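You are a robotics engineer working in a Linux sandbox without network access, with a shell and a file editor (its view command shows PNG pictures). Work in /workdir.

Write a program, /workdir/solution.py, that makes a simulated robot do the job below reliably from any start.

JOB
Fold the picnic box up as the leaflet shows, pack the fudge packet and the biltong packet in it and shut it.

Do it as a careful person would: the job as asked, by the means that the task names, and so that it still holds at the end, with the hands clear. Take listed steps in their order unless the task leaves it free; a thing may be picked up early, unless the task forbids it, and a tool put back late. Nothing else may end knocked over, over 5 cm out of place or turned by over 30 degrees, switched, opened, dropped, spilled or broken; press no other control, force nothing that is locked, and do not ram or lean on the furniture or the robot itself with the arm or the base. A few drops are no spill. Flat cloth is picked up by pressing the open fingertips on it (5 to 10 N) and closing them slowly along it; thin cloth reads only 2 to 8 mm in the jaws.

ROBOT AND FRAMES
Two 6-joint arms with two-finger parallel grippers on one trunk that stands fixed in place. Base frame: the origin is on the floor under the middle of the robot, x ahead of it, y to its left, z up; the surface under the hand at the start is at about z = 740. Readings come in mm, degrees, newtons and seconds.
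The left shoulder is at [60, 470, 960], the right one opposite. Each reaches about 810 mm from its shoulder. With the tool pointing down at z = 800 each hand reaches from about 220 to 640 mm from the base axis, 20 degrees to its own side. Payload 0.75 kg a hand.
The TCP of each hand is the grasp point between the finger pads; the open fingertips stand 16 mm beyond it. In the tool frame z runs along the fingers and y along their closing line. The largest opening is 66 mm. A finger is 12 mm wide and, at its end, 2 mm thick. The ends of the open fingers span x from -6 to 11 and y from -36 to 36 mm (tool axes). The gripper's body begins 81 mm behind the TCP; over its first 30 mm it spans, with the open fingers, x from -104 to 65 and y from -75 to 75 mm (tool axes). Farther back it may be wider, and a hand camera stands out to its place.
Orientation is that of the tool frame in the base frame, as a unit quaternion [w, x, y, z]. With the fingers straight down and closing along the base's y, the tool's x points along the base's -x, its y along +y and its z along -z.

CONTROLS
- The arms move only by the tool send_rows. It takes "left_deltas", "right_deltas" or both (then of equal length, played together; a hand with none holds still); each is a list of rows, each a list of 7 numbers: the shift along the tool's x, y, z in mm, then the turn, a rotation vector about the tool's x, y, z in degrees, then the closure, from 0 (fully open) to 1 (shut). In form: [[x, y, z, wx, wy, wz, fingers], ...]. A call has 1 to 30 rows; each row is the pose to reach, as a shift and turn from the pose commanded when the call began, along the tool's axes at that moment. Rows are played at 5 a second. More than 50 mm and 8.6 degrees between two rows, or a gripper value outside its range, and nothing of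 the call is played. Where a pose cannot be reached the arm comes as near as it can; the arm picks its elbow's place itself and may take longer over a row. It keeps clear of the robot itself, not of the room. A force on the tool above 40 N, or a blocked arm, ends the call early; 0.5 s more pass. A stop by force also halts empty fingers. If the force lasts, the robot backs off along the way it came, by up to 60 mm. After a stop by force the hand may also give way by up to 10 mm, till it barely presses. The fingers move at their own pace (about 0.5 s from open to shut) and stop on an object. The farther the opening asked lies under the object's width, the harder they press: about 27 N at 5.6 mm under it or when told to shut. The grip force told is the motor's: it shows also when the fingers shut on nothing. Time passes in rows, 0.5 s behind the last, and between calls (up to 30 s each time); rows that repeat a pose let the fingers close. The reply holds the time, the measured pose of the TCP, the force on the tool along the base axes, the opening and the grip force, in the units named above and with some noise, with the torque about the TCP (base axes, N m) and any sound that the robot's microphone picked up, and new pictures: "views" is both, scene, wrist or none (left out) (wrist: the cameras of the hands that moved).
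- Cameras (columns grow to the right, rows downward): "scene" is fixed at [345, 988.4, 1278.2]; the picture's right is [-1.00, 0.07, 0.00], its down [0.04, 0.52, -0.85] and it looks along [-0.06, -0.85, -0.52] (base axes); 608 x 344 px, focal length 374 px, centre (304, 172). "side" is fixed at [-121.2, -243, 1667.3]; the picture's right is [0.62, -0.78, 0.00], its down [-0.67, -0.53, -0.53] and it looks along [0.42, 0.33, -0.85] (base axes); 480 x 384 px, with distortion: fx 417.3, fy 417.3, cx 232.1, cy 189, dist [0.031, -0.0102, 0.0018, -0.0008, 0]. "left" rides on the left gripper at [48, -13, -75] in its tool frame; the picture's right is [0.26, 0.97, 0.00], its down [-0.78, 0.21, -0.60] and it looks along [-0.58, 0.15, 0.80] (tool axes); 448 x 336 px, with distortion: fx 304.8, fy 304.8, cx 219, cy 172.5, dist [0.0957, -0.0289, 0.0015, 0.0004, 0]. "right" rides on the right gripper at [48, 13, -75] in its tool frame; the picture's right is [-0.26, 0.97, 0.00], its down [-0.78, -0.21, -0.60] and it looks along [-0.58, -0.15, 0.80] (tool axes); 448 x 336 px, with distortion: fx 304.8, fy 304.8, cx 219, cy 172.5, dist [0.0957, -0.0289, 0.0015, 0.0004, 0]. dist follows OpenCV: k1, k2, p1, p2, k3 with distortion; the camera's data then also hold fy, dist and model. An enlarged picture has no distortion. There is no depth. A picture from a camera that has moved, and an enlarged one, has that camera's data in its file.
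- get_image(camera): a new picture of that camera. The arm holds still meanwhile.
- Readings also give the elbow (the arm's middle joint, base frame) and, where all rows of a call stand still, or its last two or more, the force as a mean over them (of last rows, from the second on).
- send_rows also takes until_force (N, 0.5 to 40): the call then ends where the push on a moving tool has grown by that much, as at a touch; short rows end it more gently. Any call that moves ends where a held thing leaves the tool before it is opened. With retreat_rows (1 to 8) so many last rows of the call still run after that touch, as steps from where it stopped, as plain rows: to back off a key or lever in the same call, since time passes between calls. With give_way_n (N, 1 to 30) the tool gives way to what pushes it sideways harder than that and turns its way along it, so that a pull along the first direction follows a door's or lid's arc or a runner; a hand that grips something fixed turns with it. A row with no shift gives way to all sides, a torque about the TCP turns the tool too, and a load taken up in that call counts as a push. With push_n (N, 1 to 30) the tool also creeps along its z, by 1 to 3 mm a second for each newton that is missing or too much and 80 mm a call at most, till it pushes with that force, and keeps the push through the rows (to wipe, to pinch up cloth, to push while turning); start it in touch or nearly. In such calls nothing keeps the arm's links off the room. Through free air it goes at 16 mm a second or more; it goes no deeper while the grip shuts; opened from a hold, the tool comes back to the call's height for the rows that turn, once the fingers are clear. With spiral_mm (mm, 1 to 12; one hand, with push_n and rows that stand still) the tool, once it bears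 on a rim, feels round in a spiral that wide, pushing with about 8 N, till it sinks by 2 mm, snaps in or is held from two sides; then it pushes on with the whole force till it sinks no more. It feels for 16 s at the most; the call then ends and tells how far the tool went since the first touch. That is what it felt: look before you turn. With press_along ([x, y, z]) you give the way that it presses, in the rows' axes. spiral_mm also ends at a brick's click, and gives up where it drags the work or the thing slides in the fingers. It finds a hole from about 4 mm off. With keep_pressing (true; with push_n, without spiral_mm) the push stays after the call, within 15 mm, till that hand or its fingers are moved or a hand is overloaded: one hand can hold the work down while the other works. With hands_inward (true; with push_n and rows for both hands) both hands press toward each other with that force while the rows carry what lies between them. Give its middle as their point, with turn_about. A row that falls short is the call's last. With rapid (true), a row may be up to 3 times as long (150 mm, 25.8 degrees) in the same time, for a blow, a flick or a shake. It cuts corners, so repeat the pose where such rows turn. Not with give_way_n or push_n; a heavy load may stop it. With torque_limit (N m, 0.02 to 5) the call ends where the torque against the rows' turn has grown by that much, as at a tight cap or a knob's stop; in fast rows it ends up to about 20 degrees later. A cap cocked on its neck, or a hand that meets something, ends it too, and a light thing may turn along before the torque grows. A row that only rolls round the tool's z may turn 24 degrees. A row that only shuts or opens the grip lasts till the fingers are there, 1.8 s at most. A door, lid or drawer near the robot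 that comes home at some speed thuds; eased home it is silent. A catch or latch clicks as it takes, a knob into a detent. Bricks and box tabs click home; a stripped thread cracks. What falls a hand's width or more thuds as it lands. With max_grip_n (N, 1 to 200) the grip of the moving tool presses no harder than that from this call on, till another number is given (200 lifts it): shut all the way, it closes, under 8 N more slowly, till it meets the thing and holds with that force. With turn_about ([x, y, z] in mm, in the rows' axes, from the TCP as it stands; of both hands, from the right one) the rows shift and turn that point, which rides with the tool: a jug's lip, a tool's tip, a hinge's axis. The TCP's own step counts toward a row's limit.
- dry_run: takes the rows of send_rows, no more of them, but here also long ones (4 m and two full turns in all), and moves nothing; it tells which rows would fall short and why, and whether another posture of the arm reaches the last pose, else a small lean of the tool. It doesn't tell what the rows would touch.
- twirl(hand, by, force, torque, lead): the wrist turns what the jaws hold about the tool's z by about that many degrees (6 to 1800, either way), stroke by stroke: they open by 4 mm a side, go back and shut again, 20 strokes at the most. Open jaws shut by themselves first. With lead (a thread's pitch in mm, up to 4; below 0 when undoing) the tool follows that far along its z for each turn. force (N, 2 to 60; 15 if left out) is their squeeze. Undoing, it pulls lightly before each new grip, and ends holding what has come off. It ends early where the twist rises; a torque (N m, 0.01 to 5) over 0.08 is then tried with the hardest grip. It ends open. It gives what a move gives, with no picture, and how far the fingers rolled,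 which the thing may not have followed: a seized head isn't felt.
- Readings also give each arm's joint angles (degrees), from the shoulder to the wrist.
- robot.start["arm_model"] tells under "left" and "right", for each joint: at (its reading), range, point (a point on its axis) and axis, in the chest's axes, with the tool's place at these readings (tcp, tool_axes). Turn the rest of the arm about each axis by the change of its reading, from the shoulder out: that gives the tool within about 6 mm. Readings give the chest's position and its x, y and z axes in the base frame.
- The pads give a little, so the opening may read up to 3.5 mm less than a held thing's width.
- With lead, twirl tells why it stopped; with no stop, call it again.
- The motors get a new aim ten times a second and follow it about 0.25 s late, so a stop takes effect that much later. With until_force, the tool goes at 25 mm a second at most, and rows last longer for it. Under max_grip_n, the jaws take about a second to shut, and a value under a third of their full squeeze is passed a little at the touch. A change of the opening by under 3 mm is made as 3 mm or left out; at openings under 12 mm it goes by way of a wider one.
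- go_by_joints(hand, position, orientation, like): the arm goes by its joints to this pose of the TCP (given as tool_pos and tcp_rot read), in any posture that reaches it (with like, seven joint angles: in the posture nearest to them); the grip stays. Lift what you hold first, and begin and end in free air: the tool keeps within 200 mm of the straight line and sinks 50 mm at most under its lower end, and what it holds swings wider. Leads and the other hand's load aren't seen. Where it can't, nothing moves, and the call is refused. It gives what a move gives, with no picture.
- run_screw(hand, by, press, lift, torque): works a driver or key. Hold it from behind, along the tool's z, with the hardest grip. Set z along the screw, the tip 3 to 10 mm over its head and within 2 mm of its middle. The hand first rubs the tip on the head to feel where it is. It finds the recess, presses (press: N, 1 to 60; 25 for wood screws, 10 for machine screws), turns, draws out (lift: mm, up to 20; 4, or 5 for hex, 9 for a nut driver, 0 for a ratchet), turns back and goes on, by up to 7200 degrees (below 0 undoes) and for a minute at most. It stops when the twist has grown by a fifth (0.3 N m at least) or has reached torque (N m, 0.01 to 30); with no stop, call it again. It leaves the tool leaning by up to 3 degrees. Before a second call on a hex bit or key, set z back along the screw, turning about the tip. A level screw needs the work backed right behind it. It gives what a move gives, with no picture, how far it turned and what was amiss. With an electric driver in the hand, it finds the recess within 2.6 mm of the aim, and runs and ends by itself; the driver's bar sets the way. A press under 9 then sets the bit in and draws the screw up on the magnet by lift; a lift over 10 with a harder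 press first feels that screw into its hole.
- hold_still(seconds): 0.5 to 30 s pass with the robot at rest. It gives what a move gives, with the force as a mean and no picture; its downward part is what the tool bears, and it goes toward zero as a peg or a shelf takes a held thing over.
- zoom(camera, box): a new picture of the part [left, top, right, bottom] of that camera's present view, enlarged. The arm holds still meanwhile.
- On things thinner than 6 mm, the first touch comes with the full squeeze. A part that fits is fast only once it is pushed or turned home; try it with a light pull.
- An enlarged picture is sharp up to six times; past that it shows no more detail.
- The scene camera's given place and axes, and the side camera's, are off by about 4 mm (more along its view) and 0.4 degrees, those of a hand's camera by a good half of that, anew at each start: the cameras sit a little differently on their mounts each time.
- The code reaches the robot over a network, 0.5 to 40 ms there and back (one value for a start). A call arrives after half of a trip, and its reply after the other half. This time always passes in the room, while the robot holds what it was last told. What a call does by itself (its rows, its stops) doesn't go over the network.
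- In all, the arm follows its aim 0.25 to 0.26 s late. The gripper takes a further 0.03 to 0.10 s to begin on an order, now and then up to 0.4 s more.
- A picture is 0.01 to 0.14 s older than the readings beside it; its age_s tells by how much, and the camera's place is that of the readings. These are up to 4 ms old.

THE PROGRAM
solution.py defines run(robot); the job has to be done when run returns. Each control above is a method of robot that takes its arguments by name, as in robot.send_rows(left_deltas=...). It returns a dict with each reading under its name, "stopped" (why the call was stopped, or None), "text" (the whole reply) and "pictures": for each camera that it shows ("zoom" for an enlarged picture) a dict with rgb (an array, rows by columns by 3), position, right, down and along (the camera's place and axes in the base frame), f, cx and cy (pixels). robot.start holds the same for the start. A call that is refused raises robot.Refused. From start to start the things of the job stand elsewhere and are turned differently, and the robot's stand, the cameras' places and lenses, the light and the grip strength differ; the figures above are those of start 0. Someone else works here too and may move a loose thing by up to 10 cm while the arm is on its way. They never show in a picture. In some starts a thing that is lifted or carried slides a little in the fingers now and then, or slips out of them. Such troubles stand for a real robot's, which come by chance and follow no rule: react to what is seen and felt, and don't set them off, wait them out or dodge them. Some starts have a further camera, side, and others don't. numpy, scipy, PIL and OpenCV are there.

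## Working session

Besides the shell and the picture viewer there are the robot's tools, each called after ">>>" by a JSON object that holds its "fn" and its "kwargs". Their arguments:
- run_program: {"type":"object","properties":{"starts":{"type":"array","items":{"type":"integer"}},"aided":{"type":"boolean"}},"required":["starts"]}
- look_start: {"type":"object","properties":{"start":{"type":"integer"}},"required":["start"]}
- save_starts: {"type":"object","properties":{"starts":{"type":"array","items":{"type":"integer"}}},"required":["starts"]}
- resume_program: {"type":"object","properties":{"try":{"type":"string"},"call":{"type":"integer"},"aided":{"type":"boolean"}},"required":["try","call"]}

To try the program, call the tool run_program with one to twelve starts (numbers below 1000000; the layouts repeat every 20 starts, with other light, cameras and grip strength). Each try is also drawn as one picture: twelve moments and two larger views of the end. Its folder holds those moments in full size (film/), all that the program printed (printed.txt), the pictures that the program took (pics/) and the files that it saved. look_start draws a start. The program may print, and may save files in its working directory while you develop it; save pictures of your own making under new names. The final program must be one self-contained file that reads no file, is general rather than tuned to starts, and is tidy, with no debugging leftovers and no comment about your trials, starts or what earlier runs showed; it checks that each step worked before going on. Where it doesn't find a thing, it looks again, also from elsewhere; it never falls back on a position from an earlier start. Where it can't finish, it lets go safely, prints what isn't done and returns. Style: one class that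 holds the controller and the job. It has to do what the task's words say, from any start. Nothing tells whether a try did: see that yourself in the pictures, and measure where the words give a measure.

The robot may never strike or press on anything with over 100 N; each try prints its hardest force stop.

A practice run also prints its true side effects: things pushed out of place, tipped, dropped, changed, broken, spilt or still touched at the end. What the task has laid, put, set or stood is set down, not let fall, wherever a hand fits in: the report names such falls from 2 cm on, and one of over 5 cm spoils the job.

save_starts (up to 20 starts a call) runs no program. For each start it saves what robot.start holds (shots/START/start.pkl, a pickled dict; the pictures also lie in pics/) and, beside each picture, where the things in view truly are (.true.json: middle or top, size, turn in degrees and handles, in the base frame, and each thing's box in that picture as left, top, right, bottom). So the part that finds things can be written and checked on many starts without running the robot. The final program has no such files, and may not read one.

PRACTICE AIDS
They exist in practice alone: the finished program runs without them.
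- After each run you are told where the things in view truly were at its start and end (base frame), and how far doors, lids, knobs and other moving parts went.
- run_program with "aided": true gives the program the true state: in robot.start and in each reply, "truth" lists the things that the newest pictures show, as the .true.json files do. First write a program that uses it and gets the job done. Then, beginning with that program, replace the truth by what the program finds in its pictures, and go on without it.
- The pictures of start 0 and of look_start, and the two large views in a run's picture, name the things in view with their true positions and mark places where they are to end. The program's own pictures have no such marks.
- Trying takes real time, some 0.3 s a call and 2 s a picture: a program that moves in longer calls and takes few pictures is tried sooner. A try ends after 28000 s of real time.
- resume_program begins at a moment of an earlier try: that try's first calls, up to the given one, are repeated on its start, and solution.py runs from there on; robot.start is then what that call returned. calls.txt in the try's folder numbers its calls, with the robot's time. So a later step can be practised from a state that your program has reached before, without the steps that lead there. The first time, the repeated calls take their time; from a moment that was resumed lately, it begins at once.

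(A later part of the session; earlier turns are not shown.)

```bash
cd /workdir; dev/br 056_start{0,1,3,4,6,8,9,10,11,14,16,18} | cut -c1-330 | grep -v "^ *$"
```

```text
056_start0: ctwa@8 btbir@57 s rtfs@79 ''ftns@103 s s s .''ftfs@152 s s ftffe@195 s s ftfbe@240 s ftnfe@267 s s s ftnbe@327 s ctwa@342 rtfwote@344 s s ..s 
   ![442] STOP stopped in row 4 (right hand): the held thing left the tool; the commanded pose is now the measured one
    ftbwatf@454 .'ctwa@484 ftfw@486 s .''ftnw@529 s .''ltlott@566 ptbp@566 s ptfp@597 stl@621 
   END t=1221 real=3567 
   END fs:90 ns:90 fbe:93 nbe:97 ffe:90 nfe:90 fw:90 wt:82 iw:98 bw:88 l:92 fwg:97 nwg:94 fl:88 [32.0 1.0 14.0] [-36.0 0.0 14.0]
056_start1: ctwa@8 
   ![24] STOP stopped in row 1 (right hand): the held thing left the tool; the commanded pose is now the measured one
   ![29] TROUBLE the biltong packet is not between the fingers
   ![72] STOP stopped in row 2 (right hand): the held thing left the tool; the commanded pose is now the measured one
    btbir@84 s 
   ![96] STOP stopped in row 1 (left hand): the force on the tool passed its limit at 42 N (the readings are from after the stop); the commanded pose is n
   ![97] TROUBLE stopped in row 1 (left hand): the force on the tool passed its limit at 42 N (the readings are from after the stop); the commanded pose i
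    rtfs@114 ''ftns@138 s 
   ![142] STOP stopped in row 4 (left hand): the force on the tool passed its limit at 40 N (the readings are from after the stop); the commanded pose is 
   ![143] TROUBLE stopped in row 4 (left hand): the force on the tool passed its limit at 40 N (the readings are from after the stop); the commanded pose 
    s s 
   ![175] TROUBLE right hand out of reach: row 3 (row 3: the arm would meet the robot's body; short by 5.0 mm and 0.0 degrees)
    s ''ftfs@209 s ftffe@241 s ftfbe@272 s ftnfe@303 s ftnbe@334 s ctwa@351 
   ![381] TROUBLE the fudge packet is not under the hand
    rtfwote@464 s s '
   ![530] STOP stopped in row 3 (right hand): the held thing left the tool; the commanded pose is now the measured one
   ![532] STOP stopped in row 4 (right hand): the held thing left the tool; the commanded pose is now the measured one
    ftbwatf@545 s 'ctwa@584 ftfw@589 s ''ftnw@625 s ''ltlott@659 ptbp@659 s ptfp@693 
   ![726] STOP stopped in row 5 (right hand): the held thing left the tool; the commanded pose is now the measured one
   ![728] TROUBLE the fudge packet is not between the fingers
   ![762] TROUBLE the fudge packet is not under the hand
   ![794] TROUBLE the fudge packet is not under the hand
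   ![827] TROUBLE the fudge packet is not under the hand
   ![859] TROUBLE the fudge packet is not under the hand
   ![869] GAVE UP the fudge packet is not under the hand
   END t=1728 real=4597 
   END fs:91 ns:90 fbe:101 nbe:93 ffe:90 nfe:90 fw:90 wt:81 iw:98 bw:9 l:7 fwg:96 nwg:96 fl:66 [32.0 0.8 14.0] [-68.1 -207.6 9.0]
056_start3: ctwa@8 
   ![58] TROUBLE the fudge packet is not under the hand
    btbir@85 s rtfs@107 .''ftns@136 s .''ftfs@180 ftffe@201 s ftfbe@236 ftnfe@251 ftnbe@269 ctwa@284 rtfwote@289 s .'
   ![355] STOP stopped in row 3 (right hand): the held thing left the tool; the commanded pose is now the measured one
   ![357] STOP stopped in row 4 (right hand): the held thing left the tool; the commanded pose is now the measured one
   ![358] STOP stopped in row 1 (right hand): the held thing left the tool; the commanded pose is now the measured one
    <BAD@372> 
   ![374] TROUBLE the box has been moved
   ![390] STOP stopped in row 4 (right hand): the held thing left the tool; the commanded pose is now the measured one
    <BAD@404> ftbwatf@426 'ctwa@454 ftfw@459 s .''ftnw@498 s ''ltlott@533 ptbp@533 s ptfp@568 stl@590 
   END t=1181 real=3324 
   END fs:91 ns:90 fbe:92 nbe:91 ffe:90 nfe:90 fw:90 wt:80 iw:99 bw:88 l:91 fwg:96 nwg:94 fl:88 [32.0 0.3 14.0] [-34.0 -2.4 14.0]
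056_start4: ctwa@8 btbir@48 rtfs@55 ''ftns@81 s ''ftfs@122 ftffe@141 ftfbe@160 ftnfe@178 ftnbe@197 ctwa@212 rtfwote@214 s .'
   ![263] STOP stopped in row 5 (right hand): the force on the tool passed its limit at 41 N (the readings are from after the stop); the commanded pose is
   ![264] TROUBLE stopped in row 5 (right hand): the force on the tool passed its limit at 41 N (the readings are from after the stop); the commanded pose
   ![308] STOP stopped in row 4 (right hand): the held thing left the tool; the commanded pose is now the measured one
    ftbwatf@321 'ctwa@351 ftfw@353 s ''ftnw@390 s ''ltlott@430 ptbp@430 s ptfp@464 stl@489 
   END t=937 real=2572 
   END fs:91 ns:90 fbe:92 nbe:92 ffe:90 nfe:90 fw:90 wt:81 iw:98 bw:88 l:92 fwg:95 nwg:94 fl:88 [32.0 2.5 14.0] [-36.0 0.6 14.0]
056_start6: ctwa@8 btbir@47 s rtfs@66 ''ftns@93 s .''ftfs@137 ftffe@158 ftfbe@178 ftnfe@196 ftnbe@214 ctwa@232 rtfwote@234 s .'
   ![299] STOP stopped in row 4 (right hand): the held thing left the tool; the commanded pose is now the measured one
    ftbwatf@311 .'ctwa@346 ftfw@348 s ''ftnw@385 s .''ltlott@428 ptbp@428 s ptfp@456 stl@475 
   END t=919 real=2562 
   END fs:90 ns:90 fbe:92 nbe:92 ffe:90 nfe:90 fw:90 wt:81 iw:98 bw:88 l:92 fwg:97 nwg:95 fl:88 [32.0 1.8 14.0] [-33.0 -0.8 14.0]
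056_start8: ctwa@8 btbir@10 s rtfs@29 ''ftns@54 s s s ''ftfs@108 s ftffe@142 s ftfbe@172 ftnfe@190 s s ftnbe@238 s ctwa@256 rtfwote@258 s .'
   ![327] STOP stopped in row 4 (right hand): the held thing left the tool; the commanded pose is now the measured one
    <BAD@341> ftbwatf@367 'ctwa@398 ftfw@400 s ''ftnw@439 s ''ltlott@480 ptbp@480 s ptfp@515 stl@536 
   END t=1009 real=2975 
   END fs:91 ns:90 fbe:94 nbe:98 ffe:90 nfe:90 fw:90 wt:80 iw:99 bw:88 l:90 fwg:98 nwg:94 fl:90 [32.0 0.0 14.0] [-33.0 0.0 14.0]
056_start9: ctwa@8 btbir@56 s rtfs@78 ''ftns@103 s ''ftfs@138 s ftffe@174 s ftfbe@208 ftnfe@226 ftnbe@245 ctwa@263 rtfwote@265 s .'
   ![335] STOP stopped in row 4 (right hand): the held thing left the tool; the commanded pose is now the measured one
    ftbwatf@347 'ctwa@376 ftfw@378 s ''ftnw@421 s ''ltlott@454 ptbp@454 s ptfp@491 stl@514 
   END t=1022 real=2799 
   END fs:91 ns:90 fbe:99 nbe:93 ffe:90 nfe:90 fw:90 wt:81 iw:98 bw:88 l:90 fwg:96 nwg:97 fl:89 [34.0 1.2 14.0] [-32.0 0.8 14.0]
056_start10: ctwa@8 btbir@28 s rtfs@48 ''ftns@70 s ''ftfs@111 ftffe@130 ftfbe@148 ftnfe@163 ftnbe@181 ctwa@199 rtfwote@201 s .'
   ![265] STOP stopped in row 3 (right hand): the held thing left the tool; the commanded pose is now the measured one
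    ftbwatf@278 .'ctwa@309 ftfw@311 s ''ftnw@346 s ''ltlott@380 ptbp@380 s ptfp@411 stl@437 
   END t=888 real=2439 
   END fs:91 ns:90 fbe:94 nbe:98 ffe:90 nfe:90 fw:90 wt:81 iw:98 bw:88 l:91 fwg:95 nwg:93 fl:89 [31.0 0.8 14.0] [-35.0 0.2 14.0]
056_start11: ctwa@8 btbir@46 s rtfs@68 
   ![81] STOP stopped in row 6 (right hand): the force on the tool passed its limit at 40 N (the readings are from after the stop); the commanded pose is 
   ![82] TROUBLE stopped in row 6 (right hand): the force on the tool passed its limit at 40 N (the readings are from after the stop); the commanded pose 
    ''ftns@118 s ''ftfs@158 s ftffe@193 s ftfbe@227 ftnfe@244 ftnbe@262 ctwa@279 rtfwote@281 s 
   ![294] STOP stopped in row 1 (left hand): the force on the tool passed its limit at 40 N (the readings are from after the stop); the commanded pose is 
   ![295] TROUBLE stopped in row 1 (left hand): the force on the tool passed its limit at 40 N (the readings are from after the stop); the commanded pose 
    .'
   ![354] STOP stopped in row 4 (right hand): the held thing left the tool; the commanded pose is now the measured one
    ftbwatf@366 .'ctwa@399 ftfw@401 s ''ftnw@439 s ''ltlott@474 ptbp@474 s ptfp@516 stl@538 
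   END t=1020 real=2908 
   END fs:90 ns:90 fbe:97 nbe:98 ffe:90 nfe:90 fw:90 wt:80 iw:99 bw:88 l:91 fwg:96 nwg:94 fl:89 [32.0 -1.8 14.0] [-35.0 -0.2 14.0]
056_start14: ctwa@8 btbir@10 s rtfs@32 ''ftns@59 s ''ftfs@93 s ftffe@124 s 
   ![135] STOP stopped in row 1 (right hand): the force on the tool passed its limit at 40 N (the readings are from after the stop); the commanded pose is
   ![136] TROUBLE stopped in row 1 (right hand): the force on the tool passed its limit at 40 N (the readings are from after the stop); the commanded pose
    ftfbe@163 ftnfe@182 ftnbe@201 ctwa@219 rtfwote@221 s .'
   ![282] STOP stopped in row 3 (right hand): the held thing left the tool; the commanded pose is now the measured one
   ![284] STOP stopped in row 4 (right hand): the held thing left the tool; the commanded pose is now the measured one
    <BAD@298> ftbwatf@324 'ctwa@354 ftfw@356 s ''ftnw@394 s ''ltlott@430 ptbp@430 s ptfp@468 stl@489 
   END t=953 real=2749 
   END fs:91 ns:91 fbe:93 nbe:99 ffe:90 nfe:90 fw:90 wt:80 iw:99 bw:88 l:90 fwg:96 nwg:95 fl:90 [32.1 3.5 14.0] [-33.9 5.6 14.0]
056_start16: ctwa@8 btbir@27 s 
   ![39] STOP stopped in row 2 (left hand): the force on the tool passed its limit at 40 N (the readings are from after the stop); the commanded pose is n
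   ![40] TROUBLE stopped in row 2 (left hand): the force on the tool passed its limit at 40 N (the readings are from after the stop); the commanded pose i
    rtfs@57 ''ftns@84 ''ftfs@109 ftffe@131 s ftfbe@164 ftnfe@180 ftnbe@198 s ctwa@225 rtfwote@227 s .'
   ![294] STOP stopped in row 4 (right hand): the held thing left the tool; the commanded pose is now the measured one
    ftbwatf@306 'ctwa@332 ftfw@334 s ''ftnw@373 s ''ltlott@407 ptbp@407 s ptfp@442 stl@461 
   END t=919 real=2613 
   END fs:91 ns:91 fbe:92 nbe:92 ffe:90 nfe:90 fw:90 wt:81 iw:98 bw:88 l:92 fwg:99 nwg:97 fl:88 [32.0 -1.7 14.0] [-32.0 1.7 14.0]
056_start18: ctwa@8 btbir@48 s rtfs@68 .''ftns@99 s .''ftfs@141 s ftffe@174 s s s s 
   ![231] TROUBLE the box is not where the hands have room
    ftfbe@251 ftnfe@269 ftnbe@287 ctwa@304 rtfwote@306 s ......
   ![413] STOP stopped in row 3 (right hand): the held thing left the tool; the commanded pose is now the measured one
   ![415] STOP stopped in row 4 (right hand): the held thing left the tool; the commanded pose is now the measured one
    <BAD@456> 
   ![458] TROUBLE the box has been moved
    <BAD@460> 
   ![462] TROUBLE the box has been moved
    <BAD@464> 
   ![466] TROUBLE the box has been moved
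    <BAD@468> 
   ![470] TROUBLE the box has been moved
    <BAD@472> 
   ![474] TROUBLE the box has been moved
    <BAD@504> 
   ![505] GAVE UP the box has been moved
   END t=891 real=2530 
   END fs:92 ns:92 fbe:92 nbe:92 ffe:89 nfe:89 fw:48 wt:27 iw:62 [105.0 -291.0 11.0] [-33.0 -252.0 11.0]
```

```bash
cd /workdir; ls; wc -l src/*.py; ls runs | tail -20
```

```text
__pycache__
dev
keep
pics
runs
shots
solution.py
src
start0
  159 src/p1.py
   98 src/p2.py
  167 src/p3.py
  278 src/p4.py
  176 src/p5.py
  419 src/p6.py
  216 src/p7.py
 1513 total
055_start15
055_start17
055_start19
055_start2
055_start3
055_start5
055_start7
055_start8
056_start0
056_start1
056_start10
056_start11
056_start14
056_start16
056_start18
056_start3
056_start4
056_start6
056_start8
056_start9
```

```bash
cd /workdir; cat src/p1.py src/p3.py
```

```text
"""Fold the picnic box as its leaflet shows, pack the two packets in it and shut it.

Lengths are in mm, angles in degrees, forces in N. The box frame has its origin on the table under
the middle of the floor panel, u across the box (away from the robot), v toward the lid and z up.
"""
import math
import re
from functools import partial
from itertools import islice, product
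from types import SimpleNamespace

import cv2
import numpy as np
from scipy.optimize import least_squares
from scipy.spatial.transform import Rotation


def vec(*values):
    return np.array(values, float)


def sin(angle):
    return math.sin(math.radians(angle))


def cos(angle):
    return math.cos(math.radians(angle))


def atan2(y, x):
    return math.degrees(math.atan2(y, x))


def norm(v):
    return float(np.linalg.norm(v))


def rot(turn):
    """The matrix of a rotation vector."""
    return cv2.Rodrigues(np.radians(np.asarray(turn, float)))[0]


def unrot(matrix):
    """The rotation vector of a matrix."""
    axis = vec(matrix[2, 1] - matrix[1, 2], matrix[0, 2] - matrix[2, 0], matrix[1, 0] - matrix[0, 1]) / 2
    return axis * atan2(norm(axis), (np.trace(matrix) - 1) / 2) / max(norm(axis), 1e-12)


def rx(angle):
    return rot((angle, 0, 0))


def ry(angle):
    return rot((0, angle, 0))


def rz(angle):
    return rot((0, 0, angle))


def to(point=None, rotation=None, gap=None, force=None):
    """A waypoint of a fingertip, with the force that it is to exert. What is left out stays as it was."""
    return point, rotation, gap, force


def mirrored(outline, across=1, along=1):
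    return [(u * across, v * along) for u, v in outline]


def cuboid(low, high, count=2):
    """Points along the edges of a cuboid."""
    grid = np.stack(np.meshgrid(*[np.linspace(0, 1, count)] * 3), -1).reshape(-1, 3)
    return vec(*low) + grid[(grid % 1 == 0).sum(1) >= 2] * (vec(*high) - vec(*low))


TABLE = 740.0
NONE, UP = vec(0, 0, 0), vec(0, 0, 1)
DOWN = np.diag([-1.0, 1.0, -1.0])

# The arms: six joints, soft and with friction.
JOINT_RANGE = vec((-175, 175), (-104, 70), (2, 178), (-175, 175), (-105, 126), (-175, 175))
UPPER_ARM, FOREARM, HAND = vec(60, 0, 300), 300.0, 200.0
STIFFNESS = np.radians(vec(60, 265, 227, 60, 45, 10.4))  # N m per degree
FRICTION = vec(0.24, 0, 0.44, 0.13, 0.13, 0.3)  # degrees by which a joint trails its command
LOAD_FRICTION = vec(0, 1.3, 0, 0, 0, 0)  # more of that for each metre of the hand's lever
SAG = vec(0, 2.2, 1.7, 2.6, 1.35, 0)  # degrees by which a joint hangs for each metre of that lever
WIDEST = 66.0
HAND_SHAPE = np.vstack([
    cuboid((-22, -75, -111), (27, 75, -81), 9),
    cuboid((-104, -24, -152), (-25, 24, -104), 5),
    cuboid((-32, -35, -230), (32, 35, -120), 5),
    *[np.linspace((tip, 35 * side, 16), (root, 61 * side, -75), 8)
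      for side in (1, -1) for tip, root in ((-2.5, -20), (7.5, 25))]])
FINGER = vec(*[(x, y, z) for z, xs, ys in ((17, (-4, 9), (32, 37)), (-40, (-20, 25), (32, 55))) for x in xs for y in ys])
HAND_CAMERA = cuboid((39, 3, -97), (62, 23, -68), 3)
SHELF_FRONT, SHELF_BOTTOM, SHELF_TOP = 158.0, 790.0, 833.0
KEEP_OUT = 19.0  # the robot's own margin round its shelf
LEAFLET_LEAN, LEAFLET_HEIGHT = 0.364, 270.0
# Spread of what is calibrated: joint zeros, shoulder place, camera place, camera turn.
CALIBRATION_MEAN = vec(0, 0, 0, 0, 0, 0, 2, 0, 1, 0, 0, 0, 0, 0, 0)
CALIBRATION_SPREAD = vec(1, 1, 1, 3, 3, 3, 4, 4, 4, 2.5, 2.5, 2.5, 0.25, 0.25, 0.25)

# The blank. Each panel: its parent, a point on its crease, the crease's axis and its outline.
CARD = 2.8
SIDE = [(86.5, -88.3), (139.7, -88.3), (139.7, 88.3), (86.5, 88.3)]
EAR = [(89.5, 88.2), (137.7, 88.2), (137.7, 128), (127.7, 147.5), (89.5, 147.5)]
WING = [(82.2, 151), (90, 152.5), (99.5, 158.5), (109, 169), (118, 183), (126.7, 200), (126.7, 293), (82.2, 310.5)]
INNER = [(30, -202.5), (32.5, -205.3), (63.5, -205.3), (66, -202.5), (81.5, -202.5), (83.7, -151.3)]
PANELS = {
    "floor": (None, None, None, [(-86.5, -91.5), (86.5, -91.5), (86.5, 91.7), (-86.5, 91.7)]),
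    "far side": ("floor", (86.5, 0), (0, -1), SIDE),
    "near side": ("floor", (-86.5, 0), (0, 1), mirrored(SIDE, -1)),
    "far back ear": ("far side", (0, 88.2), (1, 0), EAR),
    "near back ear": ("near side", (0, 88.2), (1, 0), mirrored(EAR, -1)),
    "far front ear": ("far side", (0, -88.2), (-1, 0), mirrored(EAR, 1, -1)),
    "near front ear": ("near side", (0, -88.2), (-1, 0), mirrored(EAR, -1, -1)),
    "front wall": ("floor", (0, -91.5), (-1, 0), [(-88, -144.5), (88, -144.5), (88, -91.5), (-88, -91.5)]),
    "wall top": ("front wall", (0, -144.5), (-1, 0), [(-84, -151.3), (84, -151.3), (84, -144.5), (-84, -144.5)]),
    "inner wall": ("wall top", (0, -151.3), (-1, 0), INNER + mirrored(INNER, -1)[::-1]),
    "back wall": ("floor", (0, 91.7), (1, 0), [(-86.5, 91.7), (86.5, 91.7), (86.5, 144.7), (-86.5, 144.7)]),
    "lid": ("back wall", (0, 144.7), (1, 0), [(-82.2, 144.7), (82.2, 144.7), (82.2, 318.1), (-82.2, 318.1)]),
    "far wing": ("lid", (82.2, 0), (0, -1), WING),
    "near wing": ("lid", (-82.2, 0), (0, 1), mirrored(WING, -1)),
    "flap": ("lid", (0, 318.1), (1, 0), [(-77.5, 318.1), (77.5, 318.1), (65.7, 361.5), (-65.7, 361.5)]),
}
SPRINGY = "far side", "near side", "inner wall"  # the walls that can lean inward
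LOCKED = {"far side": 90, "near side": 90, "far front ear": 90, "near front ear": 90, "front wall": 90, "wall top": 81, "inner wall": 99}
FAR_NEAR = {1: "far", -1: "near"}
PACKETS = {"biltong": vec(120, 50, 22), "fudge": vec(110, 45, 22)}
PACKET_PLACES = {"biltong": 32, "fudge": -34}  # u of each packet in the box
PACKET_GRIP = 5.5

# The packets wait beyond PARKING_Y. That sets the box's lowest y while the tray is folded, while the wings are,
# and while it is packed.
TRAY_Y, WING_Y, PACKING_Y, PARKING_Y, HIGHEST_Y = 42.0, -82.0, -45.0, -190.0, 140.0
# The v of the left and of the right hand while they look at a part of the box.
WATCH_TRAY, WATCH_FRONT, WATCH_LID, WATCH_BOX, WATCH_SHUT = (170, -170), (170, -240), (400, 0), (300, -170), (120, -170)
# The places that they look from in turn: how far aside, how much farther apart, how high and how much leaning.
STANCES = [(70, 0, 300, 42), (0, 0, 200, 50), (-70, -20, 290, 40), (0, 40, 320, 42), (50, -20, 240, 50)]


class PicnicBoxJob:
    """The controller of both arms, the reading of the hand cameras and the job itself."""

    def __init__(self, robot):
        self.robot = robot
        self.reading = robot.start
        self.left, self.right = self.arms = [self.new_arm("left", 1), self.new_arm("right", -1)]
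        self.rims = {name: self.rim_points(panel[3]) for name, panel in PANELS.items()}
        self.surveys = []
        self.leaflet_x, self.edge_x, self.end_y = math.inf, -math.inf, -math.inf  # the free part of the table
        self.box = None  # x, y and yaw of the box frame
        self.folds = {name: 0.0 for name in PANELS if name != "floor"}
        self.expected = {}  # the folds that were worked on since the last look
        self.watched = None  # from where the box was last seen, as long as no hand has moved since
        self.packets = {}  # x, y and yaw of each
        self.landing = None  # while a packet is carried: the fingertips' height at which it stands on the table
        self.creased, self.clicked = set(), False

    # ---- Moving the arms ----

    def call(self, control, **arguments):
        try:
            self.reading = getattr(self.robot, control)(**arguments)
        except self.robot.Refused as refusal:
            raise RuntimeError(str(refusal)) from None
        self.clicked |= "click" in str(self.reading.get("heard", ""))
        return self.reading

    def relax(self, arm):
        """Take the measured pose as the aim."""
        arm.q, arm.force, arm.load, arm.trail = self.read_joints(arm), NONE, np.zeros(6), np.zeros(6)

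    def resync(self, arm):
        """Take it as the command too, as the robot does at a stop."""
        self.relax(arm)
        arm.command, arm.zeroed = self.read_pose(arm), False

    def rezero(self, arm):
        """Command the present aim as an absolute pose, so that the rows start from a known one again."""
        arm.trim = np.zeros(6)
        arm.command = point, rotation = self.links(arm, self.leading(arm))[:2]
        x, y, z, w = Rotation.from_matrix(rotation).as_quat().tolist()
        self.call("go_by_joints", hand=arm.name, position=point.tolist(), orientation=[w, x, y, z],
                  like=list(self.reading[arm.name + "_joint angles"]))
        arm.zeroed = True

    def row(self, arm, point, rotation, gap, force=NONE, finger=0):
        """One step of a path: joint angles, opening, force, and how far that force bends the joints."""
        q = self.joints_for(arm, point - rotation @ self.tip(finger, gap), rotation)
        return q, gap, force, self.torques(arm, q, force, self.tip(finger, gap)) / STIFFNESS

    def line(self, arm, aims, finger=0, mm=25, newtons=5):
        """The rows that take a fingertip straight from waypoint to waypoint."""
        last, rows = (*self.tip_pose(arm, finger), arm.gap, arm.force), []
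        for aim in aims:
            aim = [old if new is None else new for old, new in zip(last, aim)]
            shift, turn, widening, push = aim[0] - last[0], unrot(last[1].T @ aim[1]), aim[2] - last[2], aim[3] - last[3]
            count = math.ceil(max(1e-6, norm(shift) / mm, norm(turn) / 6.5, abs(widening) / 22, norm(push) / newtons))
            rows += [self.row(arm, last[0] + shift * s, last[1] @ rot(turn * s), last[2] + widening * s, last[3] + push * s, finger)
                     for s in np.arange(1, count + 1) / count]
            last = aim
        return rows

    def swing(self, arm, start, end, gap):
        """The rows that take the joints evenly from one posture to another."""
        poses = [self.links(arm, start + (end - start) * s)[:2] for s in np.linspace(0, 1, 9)]
        count = math.ceil(8 * max(max(1e-6, norm(b[0] - a[0]) / 40, norm(unrot(a[1].T @ b[1])) / 7.5) for a, b in zip(poses, poses[1:])))
        return [(start + (end - start) * s, gap, NONE, np.zeros(6)) for s in np.arange(1, count + 1) / count]

    def still(self, arm, count=1, gap=None):
        return [(arm.q, arm.gap if gap is None else gap, arm.force, arm.load)] * count

    def leading(self, arm):
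        """The angles to command so that the soft, sticky joints come to their aim."""
        lever = self.torques(arm, arm.q, -UP)
        return arm.q + arm.load - SAG * lever + arm.trail * (FRICTION + LOAD_FRICTION * np.abs(lever)) + arm.trim

    def command_for(self, arm, row):
        """Make this row the aim. Returns the pose to command, kept off the robot's shelf."""
        q, arm.gap, arm.force, load = row
        arm.trail = np.clip(arm.trail + (q + load - arm.q - arm.load) / 0.12, -1, 1)
        arm.q, arm.load = q, load
        q = self.leading(arm)
        (point, rotation), hand = self.links(arm, q)[:2], self.hand_points(arm, q, False)
        ahead = next((x for x in np.arange(0, 6, 0.5) if self.from_shelf(hand + (x, 0, 0)) > KEEP_OUT), 6)
        self.tight(arm, ahead)  # dbg
        return point + (ahead, 0, 0), rotation

    def play(self, *moves, **options):
        """Play (arm, rows) pairs together. A stop raises, unless only a held thing left the fingers."""
        self.watched = None
        while any(rows for _, rows in moves):
            done, deltas, ends = 0, {arm.name + "_deltas": [] for arm, _ in moves}, []
            starts = last = [arm.command for arm, _ in moves]
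            while len(ends) <= 26 and any(rows[done:] for _, rows in moves):
                poses = [self.command_for(arm, (rows[done:] or self.still(arm))[0]) for arm, rows in moves]
                steps = [(b[0] - a[0], unrot(a[1].T @ b[1])) for a, b in zip(last, poses)]
                count = math.ceil(max(max(1e-6, norm(shift) / 48, norm(turn) / 8.4) for shift, turn in steps))
                for (arm, _), start, (point, rotation), (shift, turn) in zip(moves, starts, last, steps):
                    deltas[arm.name + "_deltas"] += [
                        [*(start[1].T @ (point + shift * s - start[0])).tolist(), *unrot(start[1].T @ rotation @ rot(turn * s)).tolist(),
                         float(np.clip(1 - arm.gap / WIDEST, 0, 1))] for s in np.arange(1, count + 1) / count]
                ends += [done] * count
                done, last = done + 1, poses
            final = not any(rows[done:] for _, rows in moves)
            reply = self.call("send_rows", **deltas, **{key: value for key, value in options.items() if final or key != "views"})
            for (arm, _), pose in zip(moves, last):
                arm.command = pose
            if reply["stopped"] and "left the tool" in reply["stopped"]:
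                for arm in self.arms:
                    arm.command, arm.zeroed = self.read_pose(arm), False
                done = ends[int(re.search(r"row (\d+)", reply["stopped"])[1]) - 1]
                moves = [(arm, next((rows[done:] for mover, rows in moves if mover is arm), None) or self.still(arm)) for arm in self.arms]
                continue
            if reply["stopped"]:
                for arm in self.arms:
                    self.resync(arm)
                raise RuntimeError(reply["stopped"])
            short = next((f"{key}: {value}" for key, value in reply.items() if "out of reach" in key), None)
            if short:
                for (arm, _), (point, rotation) in zip(moves, starts):
                    delta = deltas[arm.name + "_deltas"][int(re.search(r"row (\d+)", short)[1]) - 1]
                    arm.command, arm.zeroed = (point + rotation @ delta[:3], rotation @ rot(delta[3:6])), False
                    self.relax(arm)
                raise RuntimeError(short)
            moves = [(arm, rows[done:]) for arm, rows in moves]

    def move(self, arm, *aims, finger=0, mm=25, newtons=5, **options):
        self.play((arm, self.line(arm, aims, finger, mm, newtons)), **options)

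    def settle(self, *arms):
        """Trim the commands until the free hands have come to their aims."""
        for _ in range(3):
            off = [arm for arm in arms if norm(self.tip_error(arm)) > 1.2]
            if not off:
                return
            for arm in off:
                lag = arm.q - self.read_joints(arm)
                lag *= np.abs(lag) > 0.08
                arm.trail = np.where(lag != 0, np.sign(lag), arm.trail)
                arm.trim = np.clip(arm.trim + 0.8 * lag, -2, 2)
            self.play(*[(arm, self.still(arm)) for arm in off])

    def free_height(self):
        """A height for the fingertips that clears the box."""
        top = TABLE if self.box is None else np.vstack(self.panels(self.box, self.folds))[:, 2].max()
        return max(top + 35, TABLE + 90)

    def rise(self, *arms):
        """Take the load off these hands and lift them straight up until they are clear."""
        moves, height = [], self.free_height()
        for arm in arms:
            point = min((self.tip_pose(arm, finger)[0] for finger in (1, -1)), key=lambda tip: tip[2])
            aims = [to(force=NONE)] * bool(arm.force.any())
            aims += [to(self.tip_pose(arm)[0] + UP * (height - point[2]))] * bool(point[2] < height - 8)
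            moves.append((arm, self.line(arm, aims, newtons=10)))
        self.play(*moves)
        for arm in arms:
            if not arm.zeroed:
                self.rezero(arm)

    def fly(self, *goals, **options):
        """Bring free hands, each given with a fingertip's pose, an opening and that finger, above the box to there."""
        self.rise(*[goal[0] for goal in goals])
        moves, height = [], self.free_height()
        for arm, point, rotation, gap, finger in goals:
            end = self.row(arm, vec(*point[:2], max(point[2], height)), rotation, gap, NONE, finger)[0]
            routes = [self.swing(arm, arm.q, end, gap)]
            for lift in (50, 100):
                middle, turned = self.true_pose(arm, (arm.q + end) / 2)
                if min(self.room(arm, row[0]) for row in routes[-1]) < 0:
                    via = self.joints_for(arm, middle + UP * lift, turned)
                    routes.append(self.swing(arm, arm.q, via, gap) + self.swing(arm, via, end, gap))
            moves.append((arm, routes[-1] + routes[-1][-1:]))
        self.play(*moves, **options)

    def hop(self, *goals):
        """The same, and then straight down to the pose. The first approach after a look checks that the box has stayed."""
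        options = {"views": "wrist"} if self.watched else {}
        self.fly(*goals, **options)
        self.check_box()
        self.play(*[(arm, self.line(arm, [to(point)], finger, 20)) for arm, point, _, _, finger in goals], **options)
        self.check_box()
        self.settle(*[goal[0] for goal in goals])
```

```bash
cd /workdir; cat src/p7.py
```

```text
    # ---- The packets ----

    def grips(self, pose, pitch, roll, spare):
        """The tool's rotations, each with the last joint's angle, at which the hand has room to take a packet."""
        point = vec(*pose[:2], TABLE + 6)
        rotations = [rz(pose[2] + flip) @ ry(pitch) @ rx(roll) @ DOWN for flip in (0, 180)]
        return [(self.row(self.right, point, rotation, 0)[0][5], rotation) for rotation in rotations
                if all(self.room_at(self.right, point + z * UP, rotation) > spare for z in (0, 70))]

    def grasp_for(self, pick, put, spare=2):
        """The tool's rotations, leaning as little as can be, that take a packet at one pose and set it down at another."""
        for pitch, roll in sorted(product((0, 12, -12, 24, -24), (0, 6, -6, 12, -12)), key=lambda o: abs(o[0]) + 3 * abs(o[1])):
            pairs = product(self.grips(pick, pitch, roll, 3), self.grips(put, pitch, 0, spare))
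            for (first, taking), (last, setting) in sorted(pairs, key=lambda pair: abs(pair[0][0] - pair[1][0])):
                if abs(first - last) < 170 and np.trace(taking.T @ setting) > -0.7:
                    return taking, setting
        return None

    @staticmethod
    def overlap(pose, size, other, other_size):
        """Whether two rectangles on the table, each given by its pose and size, overlap."""
        rectangles = [(tuple(p[:2].tolist()), tuple(float(side) for side in s[:2]), float(p[2])) for p, s in ((pose, size), (other, other_size))]
        return cv2.rotatedRectangleIntersection(*rectangles)[0] != cv2.INTERSECT_NONE

    def crowds(self, name, pose, other, span=96):
        """Whether the other packet, at that pose, leaves fingers of this span no room round this one."""
        other_size = next(size for key, size in PACKETS.items() if key != name)
        return self.overlap(pose, (PACKETS[name][0] + 16, span), other, other_size)

    def carry(self, name, put, floor, height):
        """Pick a packet up, carry it this high and set it down at a pose, on a floor this high."""
        arm, width = self.right, PACKETS[name][1]
        for _ in range(4):
            aimed = self.packets[name]
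            rotations = self.grasp_for(aimed, put)
            if not rotations:
                raise RuntimeError(f"the {name} packet is out of reach")
            self.hop((arm, vec(*aimed[:2], TABLE + 60), rotations[0], WIDEST, 0))
            self.play((arm, self.still(arm)), views="wrist")
            view = self.view_of(arm, self.reading["pictures"][arm.name])
            if not self.find_packet(name, [view], 40):
                self.seek_packet(name)
            elif norm(self.packets[name] - aimed) < 8:
                break
        else:
            raise RuntimeError(f"the {name} packet is not under the hand")
        pick, low = self.packets[name], TABLE + 6 + 30 * abs(rotations[0][2, 1])
        self.move(arm, to(vec(*pick[:2], low + 28), rz(pick[2] - aimed[2]) @ rotations[0]), mm=10)
        self.settle(arm)
        self.move(arm, to(vec(*pick[:2], low)), mm=8)
        self.play((arm, self.still(arm, 8, 0)), max_grip_n=PACKET_GRIP)
        self.note("gripped", arm, 0)  # dbg
        self.landing = low
        for aim in (to(vec(*pick[:2], low + height), force=UP), to(vec(*put[:2], low + height), rotations[1])):
            self.check_grip(arm, width - 6, width + 12, f"the {name} packet")
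            self.move(arm, aim, mm=15)
        self.settle(arm)
        self.check_grip(arm, width - 6, width + 6, f"the {name} packet")
        self.note("carried", arm, 0)  # dbg
        self.move(arm, to(vec(*put[:2], low + floor + 6)), to(vec(*put[:2], low + floor - 1), force=NONE), mm=8)
        self.note("set down", arm, 0)  # dbg
        self.packets[name], self.landing = put, None
        self.play((arm, self.still(arm, 3, width + 10)))
        self.move(arm, to(vec(*put[:2], TABLE + 90)), mm=15, max_grip_n=200)

    def cornered(self, name):
        return not self.grasp_for(self.packets[name], vec(390, PACKING_Y, 90))

    def draw_clear(self, name):
        """A packet lies too near the shelf or the leaflets for a grasp: draw it off by a light touch on its top."""
        arm, top = self.right, vec(*self.packets[name][:2], TABLE + PACKETS[name][2])
        way = vec(np.sign(350 - top[0]), 0, 0)
        rotations = [ry(lean) @ rz(turn) @ DOWN for lean in (0, 8, -8, 16, -16, 24, -24) for turn in (0, 180, 90, -90)]
        rotation = max(rotations, key=lambda turned: min(8, *(self.room_at(arm, top + shift, turned) for shift in (NONE, 70 * UP, 40 * way))))
        self.hop((arm, top + 12 * UP, rotation, 0, 0))
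        self.move(arm, to(top), to(force=-4 * UP), to(force=2 * way - 4 * UP), to(top + 40 * way), mm=5, newtons=2)
        self.note("drawn", arm, 0)  # dbg
        self.move(arm, to(force=NONE), to(top + 40 * way + 12 * UP), mm=6, newtons=3)

    def in_the_way(self):
        return [name for name, pose in self.packets.items() if self.packet_corners(name, pose)[0][:, 1].max() > PARKING_Y]

    def parking_spots(self, name, other, slack=0):
        """The free places for a packet beyond the box's working area that the hand can serve, the nearest first."""
        blank = cv2.minAreaRect(((np.vstack(self.panels(self.box, self.folds)) - self.at(0, 0, 0)) @ rz(self.box[2]))[:, :2].astype(np.float32))
        blank_pose, pose, spots = vec(*self.at(*blank[0], 0)[:2], self.box[2] + blank[2]), self.packets[name], []
        for x, y, yaw in product(range(240, 520, 10), range(0, 160, 8), (0, 90)):
            half = np.abs(rz(yaw) @ PACKETS[name]) / 2
            spot = vec(x, PARKING_Y - half[1] - 9 - y, yaw)
            if (self.edge_x + 8 < x - half[0] and x + half[0] < self.leaflet_x - 15 - slack and spot[1] - half[1] > self.end_y - 6
                    and not self.crowds(name, spot, other, 96 + 2 * slack) and not self.overlap(spot, PACKETS[name] + 16, blank_pose, blank[1])):
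                spots.append(spot)
        spots.sort(key=lambda spot: norm(spot[:2] - pose[:2]) + 40 * abs(sin(spot[2] - pose[2])) + 2 * max(0, 290 - spot[0]))
        return (spot for spot in spots[:80] if self.grasp_for(pose, spot, 9) and self.grasp_for(spot, vec(390, PACKING_Y, 90)))

    def park(self):
        """Move a packet out of the box's working area, or make room for one, so that the other can still follow."""
        blocking = self.in_the_way()
        for name in filter(self.cornered, blocking):
            return self.draw_clear(name)
        for slack, name in [*product((10, 0), blocking), *product((10,), set(PACKETS) - set(blocking))]:
            other = next(key for key in PACKETS if key != name)
            for spot in islice(self.parking_spots(name, self.packets[other]), 20):
                if other not in blocking or next(self.parking_spots(other, spot, slack), None) is not None:
                    return self.carry(name, spot, 0, 30)
        raise RuntimeError("there is no room to put a packet aside")

    def place_for(self, name):
        return vec(*self.at(PACKET_PLACES[name], 0, 0)[:2], self.box[2] + 90)

    def packed(self, name):
        """Whether a packet lies in the box, clear of the walls and of the place of one that is still to come."""
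        corners = (self.packet_corners(name, self.packets[name])[0] - self.at(0, 0, 0)) @ rz(self.box[2])
        waiting = list(PACKETS)[list(PACKETS).index(name) + 1:]
        return (np.abs(corners[:, :2]) < 74).all() and not any(self.crowds(key, self.place_for(key), self.packets[name], 62) for key in waiting)

    def pack(self, name):
        if self.cornered(name):
            return self.draw_clear(name)
        self.look(WATCH_BOX)
        self.station(PACKING_Y, [(self.right, (u, 0, 9), (12, 0, -90), 0, 0) for u in PACKET_PLACES.values()], WATCH_BOX)
        self.carry(name, self.place_for(name), CARD, 68)

    # ---- The job ----

    def back_off(self):
        """Set down what is carried, let go and lift both hands clear."""
        for arm in self.arms:
            self.relax(arm)
        for step in [partial(self.let_go, arm) for arm in self.arms] + [partial(self.rise, arm) for arm in self.arms]:
            for _ in range(2):
                try:
                    step()
                    break
                except RuntimeError as error:
                    self.note("trouble", "backing off: " + str(error))  # dbg
                    for arm in self.arms:
                        self.relax(arm)
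        self.landing = None

    def let_go(self, arm):
        point, rotation = self.tip_pose(arm)
        carrying = arm is self.right and self.landing and self.reading["right_finger_gap"] > 35
        if carrying or point[2] < self.free_height() - 8:
            arm.gap = self.reading[arm.name + "_finger_gap"] - 6 * bool(carrying)
            self.move(arm, to(vec(*point[:2], self.landing + CARD) if carrying else point + 3 * UP), mm=6)
            self.play((arm, self.still(arm, 2, min(WIDEST, self.reading[arm.name + "_finger_gap"] + 14))))
            self.move(arm, to(self.tip_pose(arm)[0] - 30 * rotation[:, 2]), mm=10, max_grip_n=200)

    def achieve(self, look, done, attempt, tries=4):
        """Look, and make attempts at a step for as long as it is not seen to be done."""
        trouble = "it does not stay as it should"
        for remaining in range(tries, -1, -1):
            look()
            if done():
                return
            try:
                if remaining:
                    attempt()
            except RuntimeError as error:
                self.note("trouble", str(error))  # dbg
                trouble = str(error)
                self.back_off()
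        raise RuntimeError(trouble)

    def steps(self):
        """The steps of the job, in the leaflet's order: a name, how to look, whether it is done, one attempt, and how many."""
        tray, front, lid, box = (partial(self.look, watch) for watch in (WATCH_TRAY, WATCH_FRONT, WATCH_LID, WATCH_SHUT))
        folded = lambda name, angle: lambda: self.folds[name] > angle
        creased = lambda name, angle: lambda: name in self.creased and self.folds[name] > angle
        clear = "clear the working area", lambda: [self.seek_packet(name) for name in PACKETS], lambda: not self.in_the_way(), self.park, 8
        return [
            clear,
            ("bring the blank into reach", tray, lambda: len(self.surveys) > 1, self.recalibrate, 3),
            ("raise the far side", tray, folded("far side", 65), partial(self.fold_side, 1, 140), 5),
            *[(f"fold the {FAR_NEAR[k]} side", tray, creased(f"{FAR_NEAR[k]} side", 80), partial(self.fold_side, k, 162), 5) for k in (-1, 1)],
            *[(f"fold the {FAR_NEAR[k]} {name} ear", tray, creased(f"{FAR_NEAR[k]} {name} ear", 80), partial(self.fold_ear, k, end), 4)
              for k in (1, -1) for name, end in (("front", -1), ("back", 1))],
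            clear,
            ("roll the front wall over the ears", front, self.locked, self.fold_front, 12),
            ("fold the back wall and the flap", lid, creased("back wall", -5), self.fold_back, 5),
            clear,
            *[(f"fold the {FAR_NEAR[k]} wing", lid, creased(f"{FAR_NEAR[k]} wing", 89), partial(self.fold_wing, k), 5) for k in (1, -1)],
            ("lift the lid off the table", lid, lambda: self.lid_edge_height() > 20, self.lift_lid, 3),
            *[(f"pack the {name} packet", partial(self.seek_packet, name), partial(self.packed, name), partial(self.pack, name), 5) for name in PACKETS],
            ("shut the lid", box, self.shut, self.shut_lid, 4),
        ]

    def recalibrate(self):
        """Draw the blank to where it is folded, and calibrate once more there."""
        self.station(TRAY_Y, self.side_poses(1), WATCH_TRAY)
        if not self.calibrate(self.close_ups()):
            raise RuntimeError("the pictures of the blank do not agree")

    def run(self):
        steps = self.steps()
        try:
            for arm in self.arms:
                self.rezero(arm)
            self.survey()
            while steps:
                self.note("step", steps[0][0])  # dbg
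                self.achieve(*steps[0][1:])
                del steps[0]
            print("The box is folded, packed and shut.")
        except RuntimeError as error:
            self.note("gave up", str(error))  # dbg
            print(f"Stopped: {error}. Not done: {', '.join(dict.fromkeys(step[0] for step in steps))}.")
            try:
                self.back_off()
            except RuntimeError as error:
                print(f"The hands could not be lifted clear: {error}")


def run(robot):
    PicnicBoxJob(robot).run()
```

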